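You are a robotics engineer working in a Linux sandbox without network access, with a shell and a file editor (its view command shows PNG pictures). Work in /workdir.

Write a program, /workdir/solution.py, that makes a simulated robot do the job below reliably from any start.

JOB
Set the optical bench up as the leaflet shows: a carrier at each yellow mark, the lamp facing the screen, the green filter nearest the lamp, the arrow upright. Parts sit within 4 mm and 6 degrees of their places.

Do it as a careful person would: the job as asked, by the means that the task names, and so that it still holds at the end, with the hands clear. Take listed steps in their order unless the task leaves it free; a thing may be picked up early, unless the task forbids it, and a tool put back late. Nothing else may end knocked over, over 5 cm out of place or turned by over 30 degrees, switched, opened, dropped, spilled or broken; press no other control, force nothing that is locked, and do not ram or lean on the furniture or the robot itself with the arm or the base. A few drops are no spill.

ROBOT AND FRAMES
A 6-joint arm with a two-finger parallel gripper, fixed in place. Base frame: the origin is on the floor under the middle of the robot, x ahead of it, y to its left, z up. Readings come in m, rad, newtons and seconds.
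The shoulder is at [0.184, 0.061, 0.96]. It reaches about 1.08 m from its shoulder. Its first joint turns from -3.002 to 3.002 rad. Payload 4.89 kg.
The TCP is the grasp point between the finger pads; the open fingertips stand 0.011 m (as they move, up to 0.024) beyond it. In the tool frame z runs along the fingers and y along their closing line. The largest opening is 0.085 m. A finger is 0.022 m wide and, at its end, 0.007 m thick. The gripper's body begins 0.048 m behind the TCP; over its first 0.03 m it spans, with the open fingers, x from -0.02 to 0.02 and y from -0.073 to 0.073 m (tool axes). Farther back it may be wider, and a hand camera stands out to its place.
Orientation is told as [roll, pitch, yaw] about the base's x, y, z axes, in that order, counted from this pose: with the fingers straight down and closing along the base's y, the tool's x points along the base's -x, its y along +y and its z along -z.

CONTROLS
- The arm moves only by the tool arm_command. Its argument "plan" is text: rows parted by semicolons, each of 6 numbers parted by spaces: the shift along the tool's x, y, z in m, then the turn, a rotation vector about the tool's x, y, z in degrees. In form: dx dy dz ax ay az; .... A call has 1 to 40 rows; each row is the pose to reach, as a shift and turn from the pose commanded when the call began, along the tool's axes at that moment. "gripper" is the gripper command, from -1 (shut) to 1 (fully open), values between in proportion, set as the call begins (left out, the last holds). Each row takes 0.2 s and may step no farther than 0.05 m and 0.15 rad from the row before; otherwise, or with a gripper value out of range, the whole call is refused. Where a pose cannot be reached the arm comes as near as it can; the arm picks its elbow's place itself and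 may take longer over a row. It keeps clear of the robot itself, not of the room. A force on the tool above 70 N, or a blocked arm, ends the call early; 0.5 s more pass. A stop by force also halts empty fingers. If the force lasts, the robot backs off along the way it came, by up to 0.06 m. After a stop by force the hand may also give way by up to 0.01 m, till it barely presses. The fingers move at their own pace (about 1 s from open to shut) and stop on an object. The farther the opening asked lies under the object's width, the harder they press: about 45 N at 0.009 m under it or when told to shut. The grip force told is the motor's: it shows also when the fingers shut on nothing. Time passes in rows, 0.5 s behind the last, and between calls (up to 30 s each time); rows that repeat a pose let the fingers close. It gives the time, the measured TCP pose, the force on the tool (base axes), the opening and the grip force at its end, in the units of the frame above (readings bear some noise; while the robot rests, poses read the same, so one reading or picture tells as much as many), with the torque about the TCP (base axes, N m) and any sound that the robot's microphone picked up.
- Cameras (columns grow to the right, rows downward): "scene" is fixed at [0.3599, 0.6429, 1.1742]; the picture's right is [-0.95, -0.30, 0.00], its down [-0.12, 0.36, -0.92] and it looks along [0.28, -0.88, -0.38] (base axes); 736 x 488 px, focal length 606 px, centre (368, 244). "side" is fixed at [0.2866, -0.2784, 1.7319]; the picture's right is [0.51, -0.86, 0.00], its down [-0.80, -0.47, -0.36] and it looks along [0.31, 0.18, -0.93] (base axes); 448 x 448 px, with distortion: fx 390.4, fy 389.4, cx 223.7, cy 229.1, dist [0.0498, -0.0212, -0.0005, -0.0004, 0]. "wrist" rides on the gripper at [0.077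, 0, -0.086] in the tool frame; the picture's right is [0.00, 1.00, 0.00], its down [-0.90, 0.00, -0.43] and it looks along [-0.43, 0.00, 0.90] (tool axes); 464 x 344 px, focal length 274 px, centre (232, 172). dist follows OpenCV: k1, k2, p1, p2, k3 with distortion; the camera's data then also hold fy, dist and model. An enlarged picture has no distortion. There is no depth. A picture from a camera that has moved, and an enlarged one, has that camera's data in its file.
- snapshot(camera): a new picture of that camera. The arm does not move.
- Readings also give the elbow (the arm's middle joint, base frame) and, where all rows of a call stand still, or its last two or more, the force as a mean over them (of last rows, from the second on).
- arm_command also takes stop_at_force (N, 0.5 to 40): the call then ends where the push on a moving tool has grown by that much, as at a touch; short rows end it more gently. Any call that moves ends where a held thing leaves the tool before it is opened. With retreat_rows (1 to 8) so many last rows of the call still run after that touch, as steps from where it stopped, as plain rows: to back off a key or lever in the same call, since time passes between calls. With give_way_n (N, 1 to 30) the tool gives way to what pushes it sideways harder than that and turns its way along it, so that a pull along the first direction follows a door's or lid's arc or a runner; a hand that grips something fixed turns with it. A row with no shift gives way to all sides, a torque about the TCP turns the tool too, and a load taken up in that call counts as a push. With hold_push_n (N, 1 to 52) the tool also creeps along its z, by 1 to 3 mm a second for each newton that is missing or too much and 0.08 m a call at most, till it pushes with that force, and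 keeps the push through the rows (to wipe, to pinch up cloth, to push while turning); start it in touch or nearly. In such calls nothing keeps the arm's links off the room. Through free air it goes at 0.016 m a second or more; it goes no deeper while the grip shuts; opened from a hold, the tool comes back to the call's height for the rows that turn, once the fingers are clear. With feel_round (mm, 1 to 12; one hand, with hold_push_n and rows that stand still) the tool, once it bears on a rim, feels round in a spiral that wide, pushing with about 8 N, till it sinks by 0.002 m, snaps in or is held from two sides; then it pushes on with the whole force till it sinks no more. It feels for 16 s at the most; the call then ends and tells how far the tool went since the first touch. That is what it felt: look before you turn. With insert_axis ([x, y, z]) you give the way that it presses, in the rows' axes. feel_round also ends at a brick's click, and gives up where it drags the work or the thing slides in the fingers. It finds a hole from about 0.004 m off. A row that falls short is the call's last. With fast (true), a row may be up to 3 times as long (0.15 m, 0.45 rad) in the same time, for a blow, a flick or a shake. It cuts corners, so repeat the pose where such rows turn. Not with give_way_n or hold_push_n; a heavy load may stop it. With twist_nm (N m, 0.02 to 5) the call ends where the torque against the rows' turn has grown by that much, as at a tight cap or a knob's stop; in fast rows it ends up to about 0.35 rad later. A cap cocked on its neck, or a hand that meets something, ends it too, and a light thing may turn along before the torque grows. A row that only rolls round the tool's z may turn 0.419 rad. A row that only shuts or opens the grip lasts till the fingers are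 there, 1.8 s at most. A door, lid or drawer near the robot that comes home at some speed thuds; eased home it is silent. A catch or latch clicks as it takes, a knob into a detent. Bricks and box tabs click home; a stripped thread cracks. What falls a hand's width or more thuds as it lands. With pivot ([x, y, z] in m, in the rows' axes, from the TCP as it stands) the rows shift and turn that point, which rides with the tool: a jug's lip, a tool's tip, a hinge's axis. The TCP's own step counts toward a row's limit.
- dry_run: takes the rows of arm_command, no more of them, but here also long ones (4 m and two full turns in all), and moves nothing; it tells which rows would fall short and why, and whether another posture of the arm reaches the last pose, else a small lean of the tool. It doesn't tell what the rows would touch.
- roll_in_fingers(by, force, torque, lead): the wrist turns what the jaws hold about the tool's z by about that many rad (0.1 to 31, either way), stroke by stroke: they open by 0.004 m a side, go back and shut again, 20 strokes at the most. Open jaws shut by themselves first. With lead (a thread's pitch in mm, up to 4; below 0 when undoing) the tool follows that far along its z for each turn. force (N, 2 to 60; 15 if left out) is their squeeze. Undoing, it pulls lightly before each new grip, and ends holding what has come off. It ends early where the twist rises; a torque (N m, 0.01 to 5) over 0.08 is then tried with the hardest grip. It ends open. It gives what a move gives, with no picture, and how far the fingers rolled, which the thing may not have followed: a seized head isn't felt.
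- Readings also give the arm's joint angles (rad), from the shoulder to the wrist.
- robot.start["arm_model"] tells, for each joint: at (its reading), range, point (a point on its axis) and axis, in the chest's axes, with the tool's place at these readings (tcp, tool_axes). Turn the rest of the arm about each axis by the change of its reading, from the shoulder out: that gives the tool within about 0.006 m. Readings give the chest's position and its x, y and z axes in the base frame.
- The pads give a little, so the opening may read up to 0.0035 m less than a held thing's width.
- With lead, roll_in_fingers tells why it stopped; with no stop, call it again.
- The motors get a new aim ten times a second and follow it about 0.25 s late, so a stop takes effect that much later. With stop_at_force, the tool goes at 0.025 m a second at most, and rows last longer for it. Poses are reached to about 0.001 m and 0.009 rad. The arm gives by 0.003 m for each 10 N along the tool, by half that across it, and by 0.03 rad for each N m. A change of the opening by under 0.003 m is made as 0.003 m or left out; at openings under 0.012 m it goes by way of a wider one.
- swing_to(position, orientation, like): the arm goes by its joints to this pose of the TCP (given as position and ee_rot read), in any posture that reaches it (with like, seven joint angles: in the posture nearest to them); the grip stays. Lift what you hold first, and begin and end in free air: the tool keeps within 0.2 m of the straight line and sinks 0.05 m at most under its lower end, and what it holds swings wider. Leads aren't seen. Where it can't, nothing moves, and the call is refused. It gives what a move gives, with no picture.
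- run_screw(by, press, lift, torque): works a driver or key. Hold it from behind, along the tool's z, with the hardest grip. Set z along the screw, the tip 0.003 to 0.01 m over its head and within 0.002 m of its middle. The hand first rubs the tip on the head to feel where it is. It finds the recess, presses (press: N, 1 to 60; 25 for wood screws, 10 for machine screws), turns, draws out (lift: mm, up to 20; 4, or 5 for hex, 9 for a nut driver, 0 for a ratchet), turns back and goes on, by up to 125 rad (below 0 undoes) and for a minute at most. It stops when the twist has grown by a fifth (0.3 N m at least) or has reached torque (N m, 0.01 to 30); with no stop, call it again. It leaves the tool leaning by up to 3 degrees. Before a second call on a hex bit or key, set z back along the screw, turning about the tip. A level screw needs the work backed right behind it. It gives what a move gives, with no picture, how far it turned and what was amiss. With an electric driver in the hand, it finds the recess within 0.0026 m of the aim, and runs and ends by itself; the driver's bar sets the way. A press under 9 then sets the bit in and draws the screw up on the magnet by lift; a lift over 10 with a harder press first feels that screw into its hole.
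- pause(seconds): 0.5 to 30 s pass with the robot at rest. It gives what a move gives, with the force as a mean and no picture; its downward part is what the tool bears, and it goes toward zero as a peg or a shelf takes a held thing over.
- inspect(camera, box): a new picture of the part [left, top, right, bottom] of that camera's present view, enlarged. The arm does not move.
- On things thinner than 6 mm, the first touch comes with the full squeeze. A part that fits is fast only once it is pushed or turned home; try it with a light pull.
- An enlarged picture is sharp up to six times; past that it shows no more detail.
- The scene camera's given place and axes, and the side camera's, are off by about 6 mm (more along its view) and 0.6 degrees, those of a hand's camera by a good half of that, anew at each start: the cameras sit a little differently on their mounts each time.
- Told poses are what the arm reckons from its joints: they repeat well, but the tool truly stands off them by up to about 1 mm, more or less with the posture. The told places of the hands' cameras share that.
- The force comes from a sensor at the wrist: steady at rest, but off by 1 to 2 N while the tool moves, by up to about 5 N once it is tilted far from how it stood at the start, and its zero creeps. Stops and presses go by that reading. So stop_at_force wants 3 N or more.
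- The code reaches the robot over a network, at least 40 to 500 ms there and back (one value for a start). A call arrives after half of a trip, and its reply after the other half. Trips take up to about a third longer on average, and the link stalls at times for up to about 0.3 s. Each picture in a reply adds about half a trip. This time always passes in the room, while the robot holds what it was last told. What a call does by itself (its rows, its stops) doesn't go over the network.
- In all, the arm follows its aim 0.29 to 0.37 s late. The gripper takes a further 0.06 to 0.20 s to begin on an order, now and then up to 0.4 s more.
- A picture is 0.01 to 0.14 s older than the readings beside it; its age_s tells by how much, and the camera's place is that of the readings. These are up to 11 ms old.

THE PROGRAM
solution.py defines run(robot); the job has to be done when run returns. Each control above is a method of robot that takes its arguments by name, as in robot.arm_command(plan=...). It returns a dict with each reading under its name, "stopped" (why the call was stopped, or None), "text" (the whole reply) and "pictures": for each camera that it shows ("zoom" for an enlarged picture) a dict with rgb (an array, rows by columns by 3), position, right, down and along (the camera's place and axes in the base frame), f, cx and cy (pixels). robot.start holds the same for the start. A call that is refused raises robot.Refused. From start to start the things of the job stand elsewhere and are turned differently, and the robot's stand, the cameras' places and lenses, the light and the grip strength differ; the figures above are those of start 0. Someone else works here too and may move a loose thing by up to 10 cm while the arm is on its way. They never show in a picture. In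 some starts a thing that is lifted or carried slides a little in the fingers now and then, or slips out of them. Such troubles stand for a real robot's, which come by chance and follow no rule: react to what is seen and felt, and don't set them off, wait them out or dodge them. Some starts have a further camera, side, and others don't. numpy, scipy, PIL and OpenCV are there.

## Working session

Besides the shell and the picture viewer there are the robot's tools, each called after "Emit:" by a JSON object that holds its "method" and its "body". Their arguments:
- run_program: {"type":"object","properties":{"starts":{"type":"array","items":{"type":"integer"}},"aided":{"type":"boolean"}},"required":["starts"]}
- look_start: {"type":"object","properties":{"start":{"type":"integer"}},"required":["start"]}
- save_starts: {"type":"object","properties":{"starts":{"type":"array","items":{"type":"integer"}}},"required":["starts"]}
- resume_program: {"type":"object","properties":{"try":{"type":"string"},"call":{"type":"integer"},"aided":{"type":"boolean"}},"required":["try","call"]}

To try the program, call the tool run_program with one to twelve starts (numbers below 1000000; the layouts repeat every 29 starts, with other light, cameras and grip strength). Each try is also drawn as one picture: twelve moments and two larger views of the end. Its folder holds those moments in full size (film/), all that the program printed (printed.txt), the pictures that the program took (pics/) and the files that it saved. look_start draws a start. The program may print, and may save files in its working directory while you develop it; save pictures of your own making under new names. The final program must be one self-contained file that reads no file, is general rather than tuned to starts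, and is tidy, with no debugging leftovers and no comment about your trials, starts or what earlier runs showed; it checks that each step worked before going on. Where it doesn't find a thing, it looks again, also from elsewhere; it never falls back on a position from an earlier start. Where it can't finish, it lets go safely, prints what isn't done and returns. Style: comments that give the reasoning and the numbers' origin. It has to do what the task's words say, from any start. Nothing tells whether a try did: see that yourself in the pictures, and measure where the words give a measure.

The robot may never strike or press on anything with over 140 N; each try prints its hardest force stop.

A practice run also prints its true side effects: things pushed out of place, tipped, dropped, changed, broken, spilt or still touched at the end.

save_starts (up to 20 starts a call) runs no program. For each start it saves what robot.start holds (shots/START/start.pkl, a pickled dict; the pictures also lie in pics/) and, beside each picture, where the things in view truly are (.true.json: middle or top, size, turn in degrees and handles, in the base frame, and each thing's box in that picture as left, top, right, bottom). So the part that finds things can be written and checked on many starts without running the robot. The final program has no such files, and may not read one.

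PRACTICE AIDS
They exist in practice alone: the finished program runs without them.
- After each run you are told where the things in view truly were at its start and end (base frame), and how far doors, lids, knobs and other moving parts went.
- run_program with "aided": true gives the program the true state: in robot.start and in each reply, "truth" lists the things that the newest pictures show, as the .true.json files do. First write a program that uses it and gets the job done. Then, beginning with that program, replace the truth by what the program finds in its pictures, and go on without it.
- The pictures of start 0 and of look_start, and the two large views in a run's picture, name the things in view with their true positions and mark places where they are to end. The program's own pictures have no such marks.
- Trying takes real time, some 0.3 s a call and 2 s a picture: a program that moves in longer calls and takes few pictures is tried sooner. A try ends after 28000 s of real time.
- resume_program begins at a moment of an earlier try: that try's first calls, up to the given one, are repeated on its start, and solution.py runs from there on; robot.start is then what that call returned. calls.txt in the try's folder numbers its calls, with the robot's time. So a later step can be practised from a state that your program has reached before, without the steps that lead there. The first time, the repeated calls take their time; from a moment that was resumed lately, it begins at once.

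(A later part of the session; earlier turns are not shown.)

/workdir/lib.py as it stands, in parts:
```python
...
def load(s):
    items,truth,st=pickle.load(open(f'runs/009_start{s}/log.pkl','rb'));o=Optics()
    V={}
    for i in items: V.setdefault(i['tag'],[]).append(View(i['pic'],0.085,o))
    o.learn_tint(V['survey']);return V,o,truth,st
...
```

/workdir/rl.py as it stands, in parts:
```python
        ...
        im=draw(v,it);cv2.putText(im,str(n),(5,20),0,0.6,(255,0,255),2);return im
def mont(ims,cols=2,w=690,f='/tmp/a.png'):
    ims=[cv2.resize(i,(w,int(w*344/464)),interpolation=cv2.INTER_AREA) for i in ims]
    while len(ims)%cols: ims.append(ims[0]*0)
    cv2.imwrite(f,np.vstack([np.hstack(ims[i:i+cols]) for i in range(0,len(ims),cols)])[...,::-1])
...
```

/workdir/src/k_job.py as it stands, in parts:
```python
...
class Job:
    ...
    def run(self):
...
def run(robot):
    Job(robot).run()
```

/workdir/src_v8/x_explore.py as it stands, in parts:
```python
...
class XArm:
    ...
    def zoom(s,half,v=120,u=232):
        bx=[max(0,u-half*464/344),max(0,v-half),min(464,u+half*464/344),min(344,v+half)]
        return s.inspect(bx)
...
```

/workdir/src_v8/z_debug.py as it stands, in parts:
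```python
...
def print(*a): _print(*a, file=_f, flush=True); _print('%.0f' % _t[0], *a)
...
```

```bash
cd /workdir && grep -n "open(\|pickle\|DEBUG\|import " solution.py; md5sum solution.py; cp solution.py final_a.py
```

```text
18:import collections
19:import contextlib
20:import functools
21:import heapq
22:import itertools
24:import cv2
25:import numpy as np
26:from scipy import ndimage
27:from scipy.spatial import ConvexHull, KDTree
28:from scipy.spatial.transform import Rotation
806c2e7e20c14278fca9635951505c53  solution.py
```

Emit:
{"method": "run_program", "body": {"starts": [2900,2910,2911,2924,2926]}}

```text
start 2900: the program ran to its end; ended at 1388 s after 636 calls; force stops 0; side effects: none; picture: runs/025_start2900/film.png
truly, at the start (base frame, m): bench rail middle [0.686, -0.149, 0.757], turned -90.0 degrees; rail carrier middle [0.525, -0.127, 0.762], turned 75.0 degrees; rail carrier middle [0.56, -0.24, 0.762], turned 59.0 degrees; rail carrier middle [0.515, -0.306, 0.762], turned -92.0 degrees; rail carrier middle [0.572, -0.379, 0.762], turned -99.0 degrees; rail carrier middle [0.587, -0.51, 0.762], turned -163.0 degrees; single frame middle [0.805, 0.152, 0.784], turned -90.0 degrees; bench lamp middle [0.879, -0.007, 0.756], turned 12.0 degrees; mounted lens middle [0.805, -0.03, 0.791], turned -90.0 degrees; wide frame middle [0.524, 0.104, 0.784], turned -89.0 degrees; double frame middle [0.646, 0.174, 0.754], turned 21.0 degrees; arrow target middle [0.845, -0.188, 0.771], turned -95.0 degrees; picture screen middle [0.836, -0.283, 0.773], turned -95.0 degrees; aperture plate middle [0.828, -0.377, 0.771], turned -95.0 degrees; colour filter middle [0.822, -0.457, 0.771], turned -95.0 degrees; post holder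 middle [0.525, 0.048, 0.752], turned -89.0 degrees
truly, at the end (base frame, m): bench rail middle [0.686, -0.149, 0.757], turned -90.0 degrees; rail carrier middle [0.69, 0.051, 0.784], turned 90.0 degrees; rail carrier middle [0.69, -0.029, 0.784], turned 90.0 degrees; rail carrier middle [0.69, -0.109, 0.784], turned -90.0 degrees; rail carrier middle [0.69, -0.179, 0.784], turned -90.0 degrees; rail carrier middle [0.689, -0.33, 0.784], turned 90.0 degrees; single frame middle [0.69, -0.109, 0.823], turned 179.0 degrees; bench lamp middle [0.69, 0.048, 0.828], turned 0.0 degrees; mounted lens middle [0.69, -0.179, 0.83], turned 0.0 degrees; wide frame middle [0.69, -0.329, 0.823], turned 179.0 degrees; double frame middle [0.691, -0.029, 0.823], turned -180.0 degrees; arrow target middle [0.691, -0.038, 0.852], turned -180.0 degrees; picture screen middle [0.69, -0.329, 0.854], turned 179.0 degrees; aperture plate middle [0.689, -0.108, 0.852], turned 179.0 degrees; colour filter middle [0.691, -0.02, 0.852], turned -180.0 degrees

start 2910: the program ran to its end; ended at 1322 s after 621 calls; force stops 0; side effects: none; picture: runs/025_start2910/film.png
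truly, at the start (base frame, m): bench rail middle [0.646, -0.133, 0.757], turned -90.0 degrees; rail carrier middle [0.552, -0.119, 0.762], turned 90.0 degrees; rail carrier middle [0.464, -0.212, 0.762], turned 28.0 degrees; rail carrier middle [0.5, -0.287, 0.762], turned 166.0 degrees; rail carrier middle [0.543, -0.387, 0.762], turned 9.0 degrees; rail carrier middle [0.474, -0.491, 0.762], turned -82.0 degrees; single frame middle [0.752, 0.153, 0.784], turned -91.0 degrees; bench lamp middle [0.833, 0.073, 0.756], turned -93.0 degrees; mounted lens middle [0.749, -0.029, 0.791], turned -91.0 degrees; wide frame middle [0.511, 0.177, 0.784], turned -78.0 degrees; double frame middle [0.548, -0.032, 0.754], turned -41.0 degrees; arrow target middle [0.8, -0.158, 0.771], turned -86.0 degrees; picture screen middle [0.807, -0.252, 0.773], turned -86.0 degrees; aperture plate middle [0.814, -0.347, 0.771], turned -86.0 degrees; colour filter middle [0.822, -0.427, 0.771], turned -86.0 degrees; post holder middle [0.523, 0.123, 0.752], turned -78.0 degrees
truly, at the end (base frame, m): bench rail middle [0.646, -0.133, 0.757], turned -90.0 degrees; rail carrier middle [0.648, 0.067, 0.784], turned 90.0 degrees; rail carrier middle [0.649, -0.012, 0.784], turned -90.0 degrees; rail carrier middle [0.649, -0.092, 0.784], turned 90.0 degrees; rail carrier middle [0.65, -0.163, 0.784], turned -89.0 degrees; rail carrier middle [0.651, -0.313, 0.784], turned -90.0 degrees; single frame middle [0.649, -0.092, 0.823], turned -180.0 degrees; bench lamp middle [0.647, 0.065, 0.828], turned 0.0 degrees; mounted lens middle [0.65, -0.163, 0.83], turned 0.0 degrees; wide frame middle [0.651, -0.313, 0.823], turned -180.0 degrees; double frame middle [0.649, -0.012, 0.823],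 turned 180.0 degrees; arrow target middle [0.649, -0.02, 0.852], turned 180.0 degrees; picture screen middle [0.652, -0.313, 0.854], turned -180.0 degrees; aperture plate middle [0.648, -0.092, 0.852], turned -180.0 degrees; colour filter middle [0.649, -0.002, 0.852], turned 180.0 degrees
carrier 3: the carrier 3 is no longer where it was

start 2911: the program ran to its end; ended at 1269 s after 572 calls; force stops 0; side effects: none; picture: runs/025_start2911/film.png
truly, at the start (base frame, m): bench rail middle [0.7, -0.143, 0.757], turned -90.0 degrees; rail carrier middle [0.524, -0.212, 0.762], turned 160.0 degrees; rail carrier middle [0.559, -0.144, 0.762], turned 39.0 degrees; rail carrier middle [0.59, -0.314, 0.762], turned -174.0 degrees; rail carrier middle [0.571, -0.423, 0.762], turned 159.0 degrees; rail carrier middle [0.708, -0.447, 0.762], turned -163.0 degrees; single frame middle [0.861, 0.172, 0.784], turned -101.0 degrees; bench lamp middle [0.841, 0.082, 0.789], turned -101.0 degrees; mounted lens middle [0.827, -0.007, 0.791], turned -101.0 degrees; wide frame middle [0.54, 0.13, 0.784], turned -99.0 degrees; double frame middle [0.634, 0.239, 0.754], turned 91.0 degrees; arrow target middle [0.802, -0.134, 0.771], turned -83.0 degrees; picture screen middle [0.814, -0.228, 0.773], turned -83.0 degrees; aperture plate middle [0.826, -0.322, 0.771], turned -83.0 degrees; colour filter middle [0.837, -0.402, 0.771], turned -83.0 degrees
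truly, at the end (base frame, m): bench rail middle [0.7, -0.143, 0.757], turned -90.0 degrees; rail carrier middle [0.703, -0.023, 0.784], turned 90.0 degrees; rail carrier middle [0.702, 0.057, 0.784], turned -90.0 degrees; rail carrier middle [0.704, -0.103, 0.784], turned 90.0 degrees; rail carrier middle [0.704, -0.173, 0.784], turned 91.0 degrees; rail carrier middle [0.705, -0.323, 0.784], turned 90.0 degrees; single frame middle [0.704, -0.103, 0.823], turned -180.0 degrees; bench lamp middle [0.702, 0.054, 0.828], turned 0.0 degrees; mounted lens middle [0.704, -0.173, 0.83], turned -179.0 degrees; wide frame middle [0.706, -0.323, 0.823], turned -179.0 degrees; double frame middle [0.703, -0.023, 0.823], turned 180.0 degrees; arrow target middle [0.703, -0.031, 0.852], turned 180.0 degrees; picture screen middle [0.706, -0.322, 0.854], turned -179.0 degrees; aperture plate middle [0.704, -0.102, 0.852], turned -180.0 degrees; colour filter middle [0.704, -0.013, 0.852], turned 180.0 degrees

start 2924: the program ran to its end; ended at 1584 s after 683 calls; force stops 0; side effects: none; picture: runs/025_start2924/film.png
truly, at the start (base frame, m): bench rail middle [0.646, -0.062, 0.757], turned 91.0 degrees; rail carrier middle [0.527, -0.01, 0.762], turned 141.0 degrees; rail carrier middle [0.514, -0.136, 0.762], turned 53.0 degrees; rail carrier middle [0.504, -0.221, 0.762], turned -96.0 degrees; rail carrier middle [0.502, -0.342, 0.762], turned 105.0 degrees; rail carrier middle [0.588, -0.407, 0.762], turned 140.0 degrees; single frame middle [0.779, 0.182, 0.784], turned -90.0 degrees; bench lamp middle [0.853, 0.109, 0.756], turned -123.0 degrees; mounted lens middle [0.78, 0.0, 0.791], turned -90.0 degrees; wide frame middle [0.531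, 0.251, 0.784], turned -94.0 degrees; double frame middle [0.656, 0.283, 0.754], turned -22.0 degrees; arrow target middle [0.802, -0.09, 0.771], turned -102.0 degrees; picture screen middle [0.783, -0.183, 0.773], turned -102.0 degrees; aperture plate middle [0.764, -0.276, 0.771], turned -102.0 degrees; colour filter middle [0.749, -0.355, 0.771], turned -102.0 degrees; plate holder middle [0.776, -0.222, 0.748], turned -102.0 degrees
truly, at the end (base frame, m): bench rail middle [0.646, -0.062, 0.757], turned 91.0 degrees; rail carrier middle [0.639, 0.117, 0.784], turned 91.0 degrees; rail carrier middle [0.641, -0.032, 0.784], turned -89.0 degrees; rail carrier middle [0.642, -0.102, 0.784], turned 91.0 degrees; rail carrier middle [0.644, -0.182, 0.784], turned 91.0 degrees; rail carrier middle [0.645, -0.262, 0.784], turned 91.0 degrees; single frame middle [0.643, -0.102, 0.823], turned -179.0 degrees; bench lamp middle [0.645, -0.26, 0.828], turned -179.0 degrees; mounted lens middle [0.642, -0.033, 0.83], turned -179.0 degrees; wide frame middle [0.639, 0.118, 0.823], turned -179.0 degrees; double frame middle [0.644, -0.181, 0.823], turned 1.0 degrees; arrow target middle [0.643, -0.172, 0.852], turned -179.0 degrees; picture screen middle [0.639, 0.118, 0.854], turned -179.0 degrees; aperture plate middle [0.642, -0.102, 0.852], turned -180.0 degrees; colour filter middle [0.644, -0.19, 0.852], turned -179.0 degrees; post holder middle [0.528, 0.196, 0.752], turned -94.0 degrees
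carrier 3: the carrier 3 did not come up
double frame: the double frame did not come up

start 2926: the program ran to its end; ended at 1654 s after 652 calls; force stops 0; side effects: none; picture: runs/025_start2926/film.png
truly, at the start (base frame, m): bench rail middle [0.782, -0.282, 0.757], turned 91.0 degrees; rail carrier middle [0.657, -0.185, 0.762], turned -156.0 degrees; rail carrier middle [0.632, -0.307, 0.762], turned 20.0 degrees; rail carrier middle [0.675, -0.369, 0.762], turned -87.0 degrees; rail carrier middle [0.614, -0.427, 0.762], turned -90.0 degrees; rail carrier middle [0.657, -0.494, 0.762], turned -148.0 degrees; single frame middle [0.886, 0.16, 0.784], turned -90.0 degrees; bench lamp middle [0.951, 0.071, 0.765], turned -174.0 degrees; mounted lens middle [0.886, -0.022, 0.791], turned -90.0 degrees; wide frame middle [0.619, 0.116, 0.784], turned -92.0 degrees; double frame middle [0.75, 0.139, 0.754], turned 82.0 degrees; arrow target middle [0.9, -0.281, 0.771], turned -93.0 degrees; picture screen middle [0.895, -0.376, 0.773], turned -93.0 degrees; aperture plate middle [0.891, -0.471, 0.771], turned -93.0 degrees; colour filter middle [0.888, -0.551, 0.771], turned -93.0 degrees; post holder middle [0.618, 0.06, 0.752], turned -92.0 degrees
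truly, at the end (base frame, m): bench rail middle [0.782, -0.282, 0.757], turned 91.0 degrees; rail carrier middle [0.774, -0.102, 0.784], turned 91.0 degrees; rail carrier middle [0.777, -0.253, 0.784], turned -89.0 degrees; rail carrier middle [0.779, -0.322, 0.784], turned -89.0 degrees; rail carrier middle [0.781, -0.402, 0.784], turned -89.0 degrees; rail carrier middle [0.782, -0.481, 0.784], turned 91.0 degrees; single frame middle [0.779, -0.322, 0.823], turned -179.0 degrees; bench lamp middle [0.782, -0.479, 0.828], turned -179.0 degrees; mounted lens middle [0.778, -0.254, 0.83], turned -179.0 degrees; wide frame middle [0.775, -0.102, 0.823], turned -179.0 degrees; double frame middle [0.781, -0.402, 0.823], turned 0.0 degrees; arrow target middle [0.78, -0.393, 0.852], turned -180.0 degrees; picture screen middle [0.775, -0.102, 0.854], turned 1.0 degrees; aperture plate middle [0.779, -0.322, 0.852], turned 1.0 degrees; colour filter middle [0.781, -0.411, 0.852], turned -179.0 degrees; post holder middle [0.618, 0.06, 0.752], turned -92.0 degrees
```

```bash
cd /workdir; ls runs/025_start2924; cat runs/025_start2924/printed.txt; head -5 runs/025_start2924/calls.txt; grep -v "arm_command$\|inspect$" runs/025_start2924/calls.txt | head -20
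```

```text
calls.txt
film
film.png
pics
printed.txt
solution.py
carrier 3: the carrier 3 did not come up
double frame: the double frame did not come up
1 6.9 s arm_command
2 7.2 s inspect
3 9.8 s arm_command
4 10.1 s inspect
5 12.7 s arm_command
```

View /workdir/runs/025_start2924/film.png

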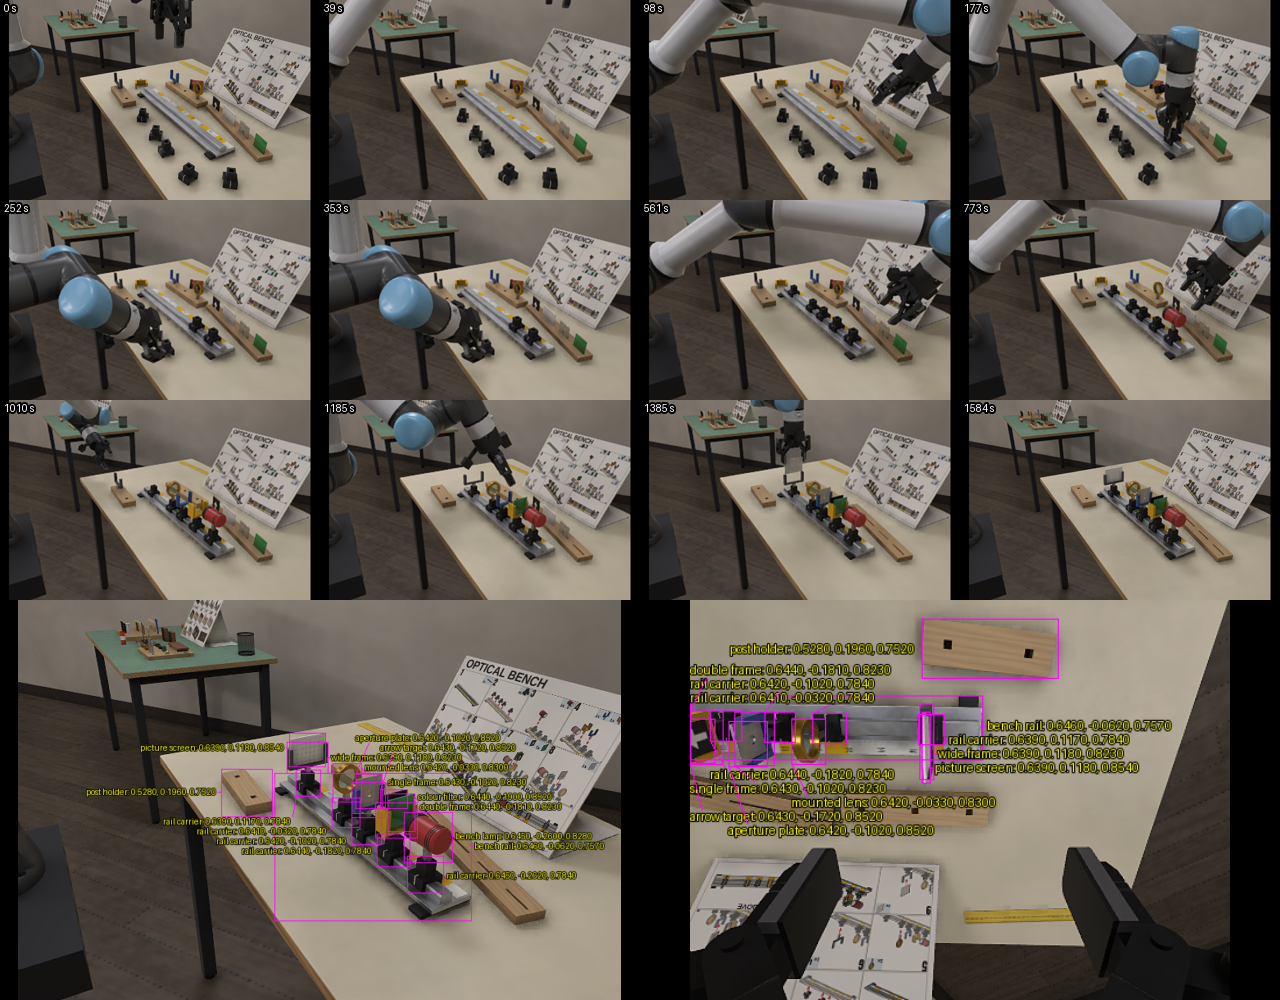

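```bash
cd /workdir && cat > fin.py <<'EOF'
# fin.py arrow run... | pics run a b | laps run
import sys,glob,json,cv2,numpy as np
def pics(d): return sorted(glob.glob(f'/workdir/runs/{d}/pics/*zoom.png'),key=lambda f:int(f.split('/')[-1].split('_')[0]))
def mont(fs,labels,n=6,size=(232,172)):
    ims=[cv2.resize(cv2.imread(f),size,interpolation=cv2.INTER_AREA) for f in fs]
    for im,l in zip(ims,labels): cv2.putText(im,l,(2,12),0,0.45,(0,255,0),1)
    while len(ims)%n: ims.append(ims[0]*0)
    cv2.imwrite('/tmp/a.png',np.vstack([np.hstack(ims[i:i+n]) for i in range(0,len(ims),n)]))
if sys.argv[1]=='laps':
    for d in sys.argv[2:]:
        fs=pics(d);f=[json.load(open(x[:-4]+'.json'))['f'] for x in fs]
        wide=[i for i in range(len(f)) if f[i]<min(f)*1.001]
        print(d,len(fs),[i for i in wide if i-1 not in wide and i+10 in wide])
elif sys.argv[1]=='pics':
    fs=pics(sys.argv[2]);ks=[k for a in sys.argv[3:] for k in range(*map(int,a.split(':')))]
    mont([fs[k] for k in ks],[str(k) for k in ks])
elif sys.argv[1]=='arrow':
    F,L=[],[]
    for d in sys.argv[2:]:
        fs=pics(d)
        F+=fs[-12:-6];L+=[d[9:]+' '+str(k) for k in range(-12,-6)]
    mont(F,L)
EOF
python3 fin.py laps 025_start2900 025_start2910 025_start2911 025_start2924 025_start2926; python3 fin.py arrow 025_start2900 025_start2910 025_start2911 025_start2924 025_start2926
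```

```text
025_start2900 268 [0]
025_start2910 267 [0, 52]
025_start2911 246 [0]
025_start2924 293 [0, 50, 122]
025_start2926 276 [0]
```

View /tmp/a.png

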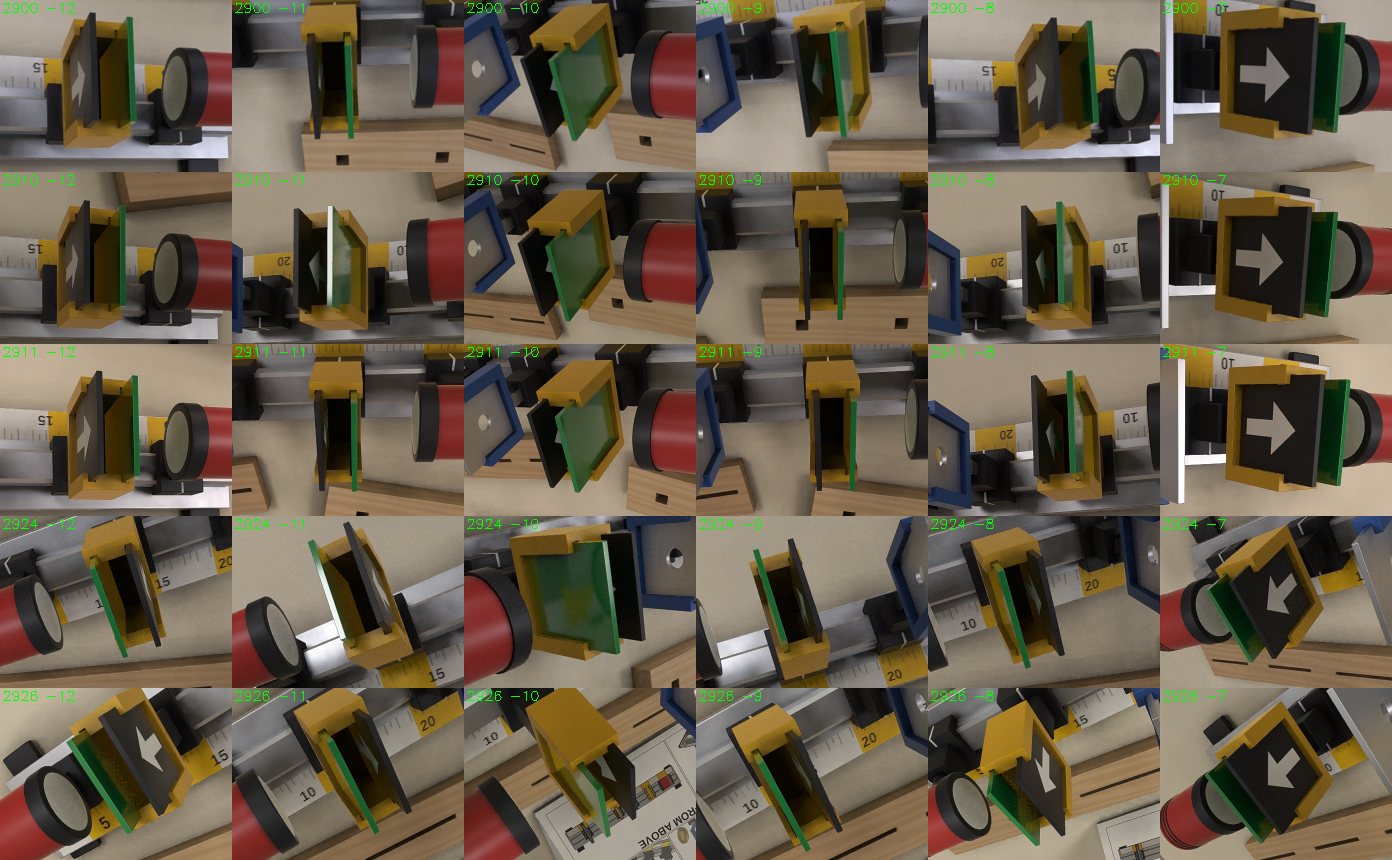

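```bash
cd /workdir && python3 fin.py pics 025_start2924 45:50 64:71 117:122 136:143; cp /tmp/a.png /tmp/b.png; python3 fin.py pics 025_start2910 46:52 66:72
```

```text
(no output)
```

View /tmp/b.png

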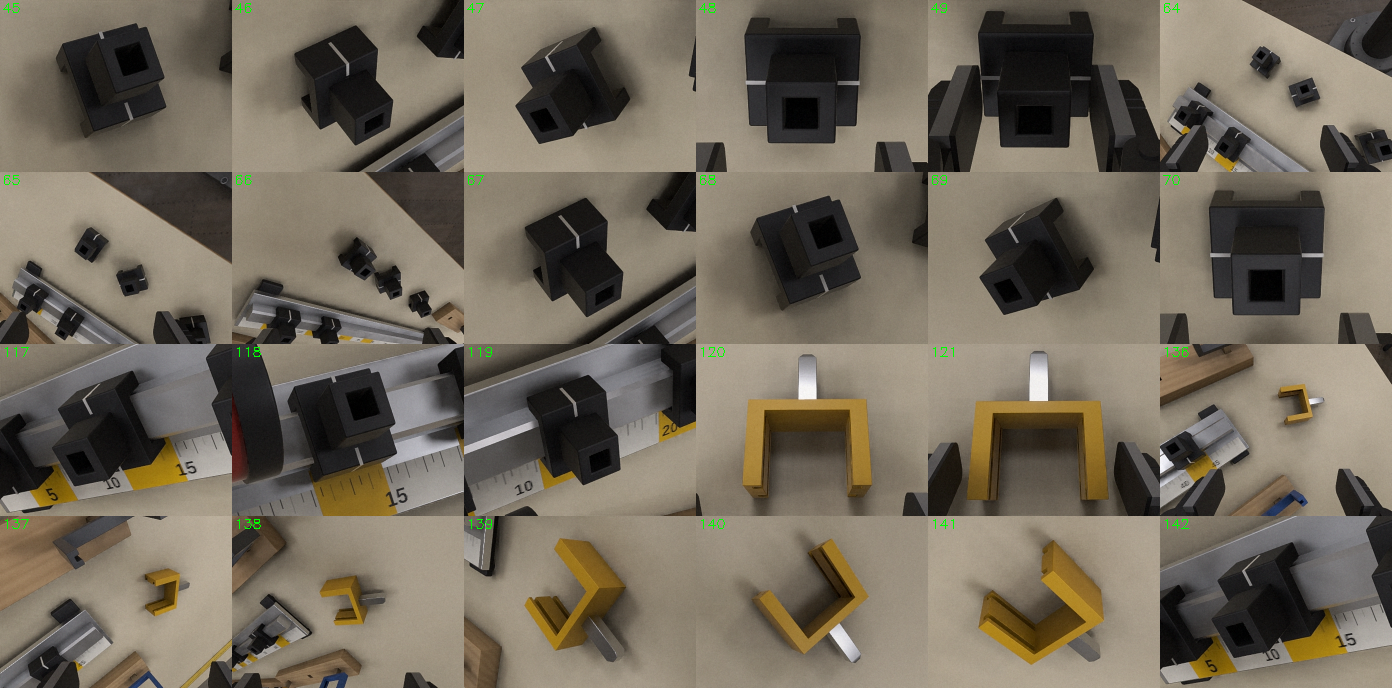

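View /tmp/a.png

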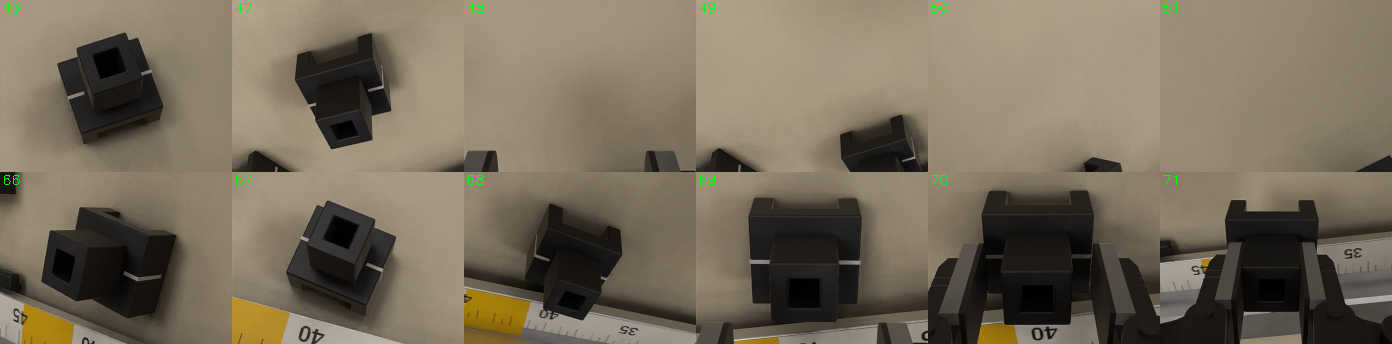

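Emit:
{"method": "run_program", "body": {"starts": [2901,2902,2903,2905,2908]}}

```text
start 2901: the program ran to its end; ended at 1411 s after 590 calls; force stops 0; side effects: none; picture: runs/026_start2901/film.png
truly, at the start (base frame, m): bench rail middle [0.641, -0.18, 0.757], turned -90.0 degrees; rail carrier middle [0.538, -0.286, 0.762], turned 12.0 degrees; rail carrier middle [0.499, -0.208, 0.762], turned -50.0 degrees; rail carrier middle [0.494, -0.363, 0.762], turned -20.0 degrees; rail carrier middle [0.549, -0.45, 0.762], turned 94.0 degrees; rail carrier middle [0.553, -0.576, 0.762], turned 45.0 degrees; single frame middle [0.739, 0.109, 0.784], turned -87.0 degrees; bench lamp middle [0.805, 0.061, 0.765], turned -153.0 degrees; mounted lens middle [0.748, -0.073, 0.791], turned -87.0 degrees; wide frame middle [0.531, 0.112, 0.784], turned -91.0 degrees; double frame middle [0.457, 0.062, 0.754], turned -148.0 degrees; arrow target middle [0.805, -0.204, 0.771], turned -98.0 degrees; picture screen middle [0.792, -0.298, 0.773], turned -98.0 degrees; aperture plate middle [0.779, -0.392, 0.771], turned -98.0 degrees; colour filter middle [0.77, -0.472, 0.771], turned -98.0 degrees; plate holder middle [0.787, -0.338, 0.748], turned -98.0 degrees
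truly, at the end (base frame, m): bench rail middle [0.641, -0.18, 0.757], turned -90.0 degrees; rail carrier middle [0.645, -0.06, 0.784], turned -90.0 degrees; rail carrier middle [0.645, 0.02, 0.784], turned -90.0 degrees; rail carrier middle [0.645, -0.14, 0.784], turned -90.0 degrees; rail carrier middle [0.645, -0.21, 0.784], turned 90.0 degrees; rail carrier middle [0.645, -0.36, 0.784], turned 90.0 degrees; single frame middle [0.645, -0.14, 0.823], turned -180.0 degrees; bench lamp middle [0.645, 0.018, 0.828], turned 0.0 degrees; mounted lens middle [0.646, -0.21, 0.83], turned 0.0 degrees; wide frame middle [0.645, -0.36, 0.823], turned 179.0 degrees; double frame middle [0.645, -0.06, 0.823], turned 180.0 degrees; arrow target middle [0.645, -0.068, 0.852], turned 180.0 degrees; picture screen middle [0.645, -0.359, 0.854], turned 179.0 degrees; aperture plate middle [0.645, -0.14, 0.852], turned -180.0 degrees; colour filter middle [0.645, -0.05, 0.852], turned 180.0 degrees

start 2902: the program ran to its end; ended at 1823 s after 783 calls; force stops 0; side effects: none; picture: runs/026_start2902/film.png
truly, at the start (base frame, m): bench rail middle [0.582, -0.083, 0.757], turned 89.0 degrees; rail carrier middle [0.423, -0.175, 0.762], turned 167.0 degrees; rail carrier middle [0.4, -0.256, 0.762], turned 165.0 degrees; rail carrier middle [0.48, -0.186, 0.762], turned -90.0 degrees; rail carrier middle [0.479, -0.323, 0.762], turned 24.0 degrees; rail carrier middle [0.562, -0.396, 0.762], turned 23.0 degrees; single frame middle [0.705, 0.202, 0.784], turned -90.0 degrees; bench lamp middle [0.779, 0.034, 0.756], turned 98.0 degrees; mounted lens middle [0.705, 0.02, 0.791], turned -90.0 degrees; wide frame middle [0.439, 0.171, 0.784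], turned -74.0 degrees; double frame middle [0.585, 0.279, 0.754], turned 124.0 degrees; arrow target middle [0.722, -0.147, 0.771], turned -81.0 degrees; picture screen middle [0.737, -0.241, 0.773], turned -81.0 degrees; aperture plate middle [0.753, -0.334, 0.771], turned -81.0 degrees; colour filter middle [0.767, -0.413, 0.771], turned -81.0 degrees; post holder middle [0.455, 0.118, 0.752], turned -74.0 degrees
truly, at the end (base frame, m): bench rail middle [0.582, -0.083, 0.757], turned 89.0 degrees; rail carrier middle [0.581, 0.096, 0.784], turned -91.0 degrees; rail carrier middle [0.577, -0.123, 0.784], turned 89.0 degrees; rail carrier middle [0.578, -0.054, 0.784], turned -91.0 degrees; rail carrier middle [0.576, -0.204, 0.784], turned -91.0 degrees; rail carrier middle [0.575, -0.283, 0.784], turned 89.0 degrees; single frame middle [0.577, -0.123, 0.823], turned 179.0 degrees; bench lamp middle [0.575, -0.281, 0.828], turned 179.0 degrees; mounted lens middle [0.578, -0.054, 0.83], turned 179.0 degrees; wide frame middle [0.581, 0.096, 0.823], turned 179.0 degrees; double frame middle [0.576, -0.204, 0.823], turned -1.0 degrees; arrow target middle [0.576, -0.194, 0.852], turned 179.0 degrees; picture screen middle [0.581, 0.097, 0.854], turned 179.0 degrees; aperture plate middle [0.577, -0.123, 0.852], turned 179.0 degrees; colour filter middle [0.576, -0.213, 0.852], turned 179.0 degrees; post holder middle [0.705, 0.11, 0.752], turned -90.0 degrees
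carrier 1: the carrier 1 is no longer where it was
carrier 1: the carrier 1 did not come up
carrier 5: the arm was stopped on its way

start 2903: the program ran to its end; ended at 1307 s after 601 calls; force stops 0; side effects: none; picture: runs/026_start2903/film.png
truly, at the start (base frame, m): bench rail middle [0.648, -0.142, 0.757], turned -91.0 degrees; rail carrier middle [0.491, -0.1, 0.762], turned -29.0 degrees; rail carrier middle [0.48, -0.316, 0.762], turned -76.0 degrees; rail carrier middle [0.542, -0.255, 0.762], turned -175.0 degrees; rail carrier middle [0.555, -0.461, 0.762], turned -157.0 degrees; rail carrier middle [0.678, -0.49, 0.762], turned 62.0 degrees; single frame middle [0.755, 0.152, 0.784], turned -90.0 degrees; bench lamp middle [0.834, 0.009, 0.756], turned -8.0 degrees; mounted lens middle [0.755, -0.03, 0.791], turned -90.0 degrees; wide frame middle [0.529, 0.102, 0.784], turned -96.0 degrees; double frame middle [0.611, 0.277, 0.754], turned -134.0 degrees; arrow target middle [0.766, -0.12, 0.771], turned -87.0 degrees; picture screen middle [0.771, -0.215, 0.773], turned -87.0 degrees; aperture plate middle [0.775, -0.31, 0.771], turned -87.0 degrees; colour filter middle [0.781, -0.389, 0.771], turned -87.0 degrees
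truly, at the end (base frame, m): bench rail middle [0.648, -0.142, 0.757], turned -91.0 degrees; rail carrier middle [0.655, 0.057, 0.784], turned -91.0 degrees; rail carrier middle [0.653, -0.102, 0.784], turned -91.0 degrees; rail carrier middle [0.655, -0.023, 0.784], turned 89.0 degrees; rail carrier middle [0.652, -0.173, 0.784], turned 89.0 degrees; rail carrier middle [0.65, -0.323, 0.784], turned 89.0 degrees; single frame middle [0.653, -0.102, 0.823], turned 179.0 degrees; bench lamp middle [0.655, 0.055, 0.828], turned -1.0 degrees; mounted lens middle [0.652, -0.173, 0.83], turned -1.0 degrees; wide frame middle [0.65, -0.323, 0.823], turned 179.0 degrees; double frame middle [0.655, -0.023, 0.823], turned 179.0 degrees; arrow target middle [0.655, -0.031, 0.852], turned 179.0 degrees; picture screen middle [0.649, -0.323, 0.854], turned 179.0 degrees; aperture plate middle [0.653, -0.102, 0.852], turned 179.0 degrees; colour filter middle [0.655, -0.013, 0.852], turned 179.0 degrees

start 2905: the program ran to its end; ended at 1551 s after 640 calls; force stops 0; side effects: none; picture: runs/026_start2905/film.png
truly, at the start (base frame, m): bench rail middle [0.752, -0.139, 0.757], turned -92.0 degrees; rail carrier middle [0.648, -0.216, 0.762], turned 54.0 degrees; rail carrier middle [0.609, -0.317, 0.762], turned -62.0 degrees; rail carrier middle [0.59, -0.39, 0.762], turned -92.0 degrees; rail carrier middle [0.738, -0.503, 0.762], turned -62.0 degrees; rail carrier middle [0.584, -0.488, 0.762], turned -144.0 degrees; single frame middle [0.855, 0.102, 0.784], turned -90.0 degrees; bench lamp middle [0.923, -0.039, 0.765], turned 173.0 degrees; mounted lens middle [0.855, -0.08, 0.791], turned -90.0 degrees; wide frame middle [0.622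, 0.155, 0.784], turned -84.0 degrees; double frame middle [0.598, -0.123, 0.754], turned -12.0 degrees; arrow target middle [0.886, -0.178, 0.771], turned -82.0 degrees; picture screen middle [0.898, -0.272, 0.773], turned -82.0 degrees; aperture plate middle [0.91, -0.366, 0.771], turned -82.0 degrees; colour filter middle [0.923, -0.445, 0.771], turned -82.0 degrees; post holder middle [0.628, 0.099, 0.752], turned -84.0 degrees
truly, at the end (base frame, m): bench rail middle [0.752, -0.139, 0.757], turned -92.0 degrees; rail carrier middle [0.763, 0.061, 0.784], turned -92.0 degrees; rail carrier middle [0.76, -0.019, 0.784], turned -92.0 degrees; rail carrier middle [0.758, -0.099, 0.784], turned -92.0 degrees; rail carrier middle [0.75, -0.32, 0.784], turned -92.0 degrees; rail carrier middle [0.756, -0.17, 0.784], turned 88.0 degrees; single frame middle [0.758, -0.099, 0.823], turned 178.0 degrees; bench lamp middle [0.764, 0.058, 0.828], turned -2.0 degrees; mounted lens middle [0.756, -0.17, 0.83], turned 178.0 degrees; wide frame middle [0.75, -0.32, 0.823], turned 178.0 degrees; double frame middle [0.76, -0.019, 0.823], turned 177.0 degrees; arrow target middle [0.76, -0.027, 0.852], turned 177.0 degrees; picture screen middle [0.75, -0.32, 0.854], turned 178.0 degrees; aperture plate middle [0.758, -0.099, 0.852], turned 177.0 degrees; colour filter middle [0.761, -0.01, 0.852], turned 178.0 degrees

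start 2908: the program ran to its end; ended at 1884 s after 839 calls; force stops 0; side effects: none; picture: runs/026_start2908/film.png
truly, at the start (base frame, m): bench rail middle [0.601, -0.103, 0.757], turned -90.0 degrees; rail carrier middle [0.494, -0.141, 0.762], turned -32.0 degrees; rail carrier middle [0.463, -0.238, 0.762], turned -110.0 degrees; rail carrier middle [0.426, -0.347, 0.762], turned 169.0 degrees; rail carrier middle [0.505, -0.372, 0.762], turned -31.0 degrees; rail carrier middle [0.67, -0.468, 0.762], turned -102.0 degrees; single frame middle [0.707, 0.185, 0.784], turned -91.0 degrees; bench lamp middle [0.768, 0.061, 0.765], turned -163.0 degrees; mounted lens middle [0.703, 0.003, 0.791], turned -91.0 degrees; wide frame middle [0.448, 0.165, 0.784], turned -87.0 degrees; double frame middle [0.588, 0.286, 0.754], turned 94.0 degrees; arrow target middle [0.735, -0.095, 0.771], turned -84.0 degrees; picture screen middle [0.746, -0.189, 0.773], turned -84.0 degrees; aperture plate middle [0.756, -0.284, 0.771], turned -84.0 degrees; colour filter middle [0.766, -0.363, 0.771], turned -84.0 degrees; post holder middle [0.452, 0.109, 0.752], turned -87.0 degrees
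truly, at the end (base frame, m): bench rail middle [0.601, -0.103, 0.757], turned -90.0 degrees; rail carrier middle [0.604, 0.097, 0.784], turned -90.0 degrees; rail carrier middle [0.604, 0.017, 0.784], turned 90.0 degrees; rail carrier middle [0.605, -0.064, 0.784], turned 90.0 degrees; rail carrier middle [0.605, -0.134, 0.784], turned -90.0 degrees; rail carrier middle [0.605, -0.283, 0.784], turned -90.0 degrees; single frame middle [0.605, -0.064, 0.823], turned -180.0 degrees; bench lamp middle [0.603, 0.095, 0.828], turned 0.0 degrees; mounted lens middle [0.605, -0.134, 0.83], turned -180.0 degrees; wide frame middle [0.606, -0.284, 0.823], turned -180.0 degrees; double frame middle [0.605, 0.017, 0.823], turned -179.0 degrees; arrow target middle [0.605, 0.009, 0.852], turned -179.0 degrees; picture screen middle [0.606, -0.284, 0.854], turned 0.0 degrees; aperture plate middle [0.605, -0.064, 0.852], turned -180.0 degrees; colour filter middle [0.604, 0.027, 0.852], turned -179.0 degrees
carrier 2: the carrier 2 did not come up
screen: the screen does not go in
```

```bash
cd /workdir; python3 fin.py laps 026_start2901 026_start2902 026_start2903 026_start2905 026_start2908; python3 fin.py arrow 026_start2901 026_start2902 026_start2903 026_start2905 026_start2908; cp /tmp/a.png /tmp/b.png; python3 - <<'EOF'
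import glob
print(len(glob.glob('/workdir/runs/026_start2908/pics/*zoom.png')))
EOF
```

```text
026_start2901 256 [0]
026_start2902 336 [0, 30, 49, 116]
026_start2903 256 [0]
026_start2905 273 [0, 26]
026_start2908 345 [0, 39, 260]
345
```

View /tmp/b.png

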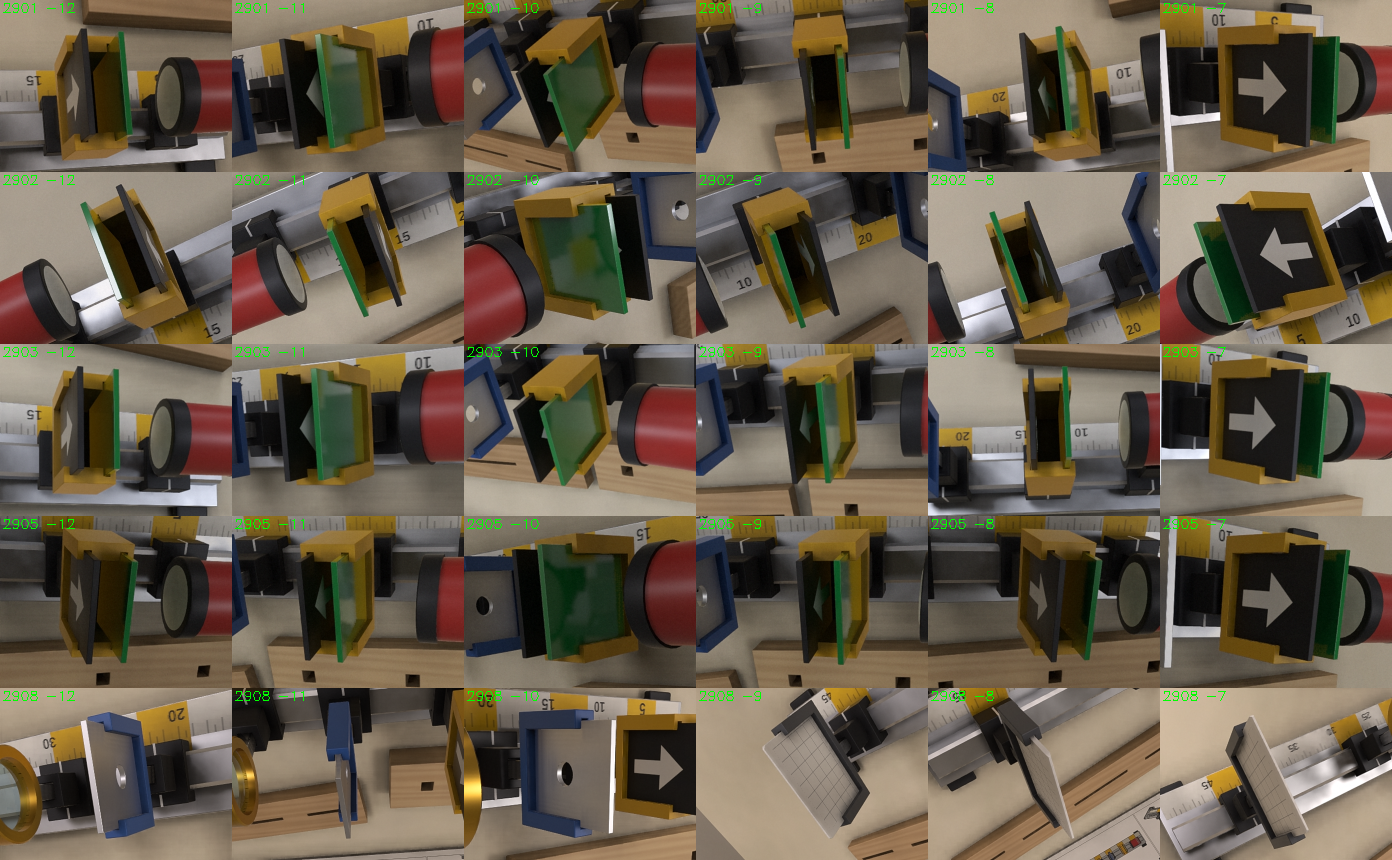

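```bash
cd /workdir && python3 fin.py pics 026_start2908 218:262 274:290
```

```text
(no output)
```

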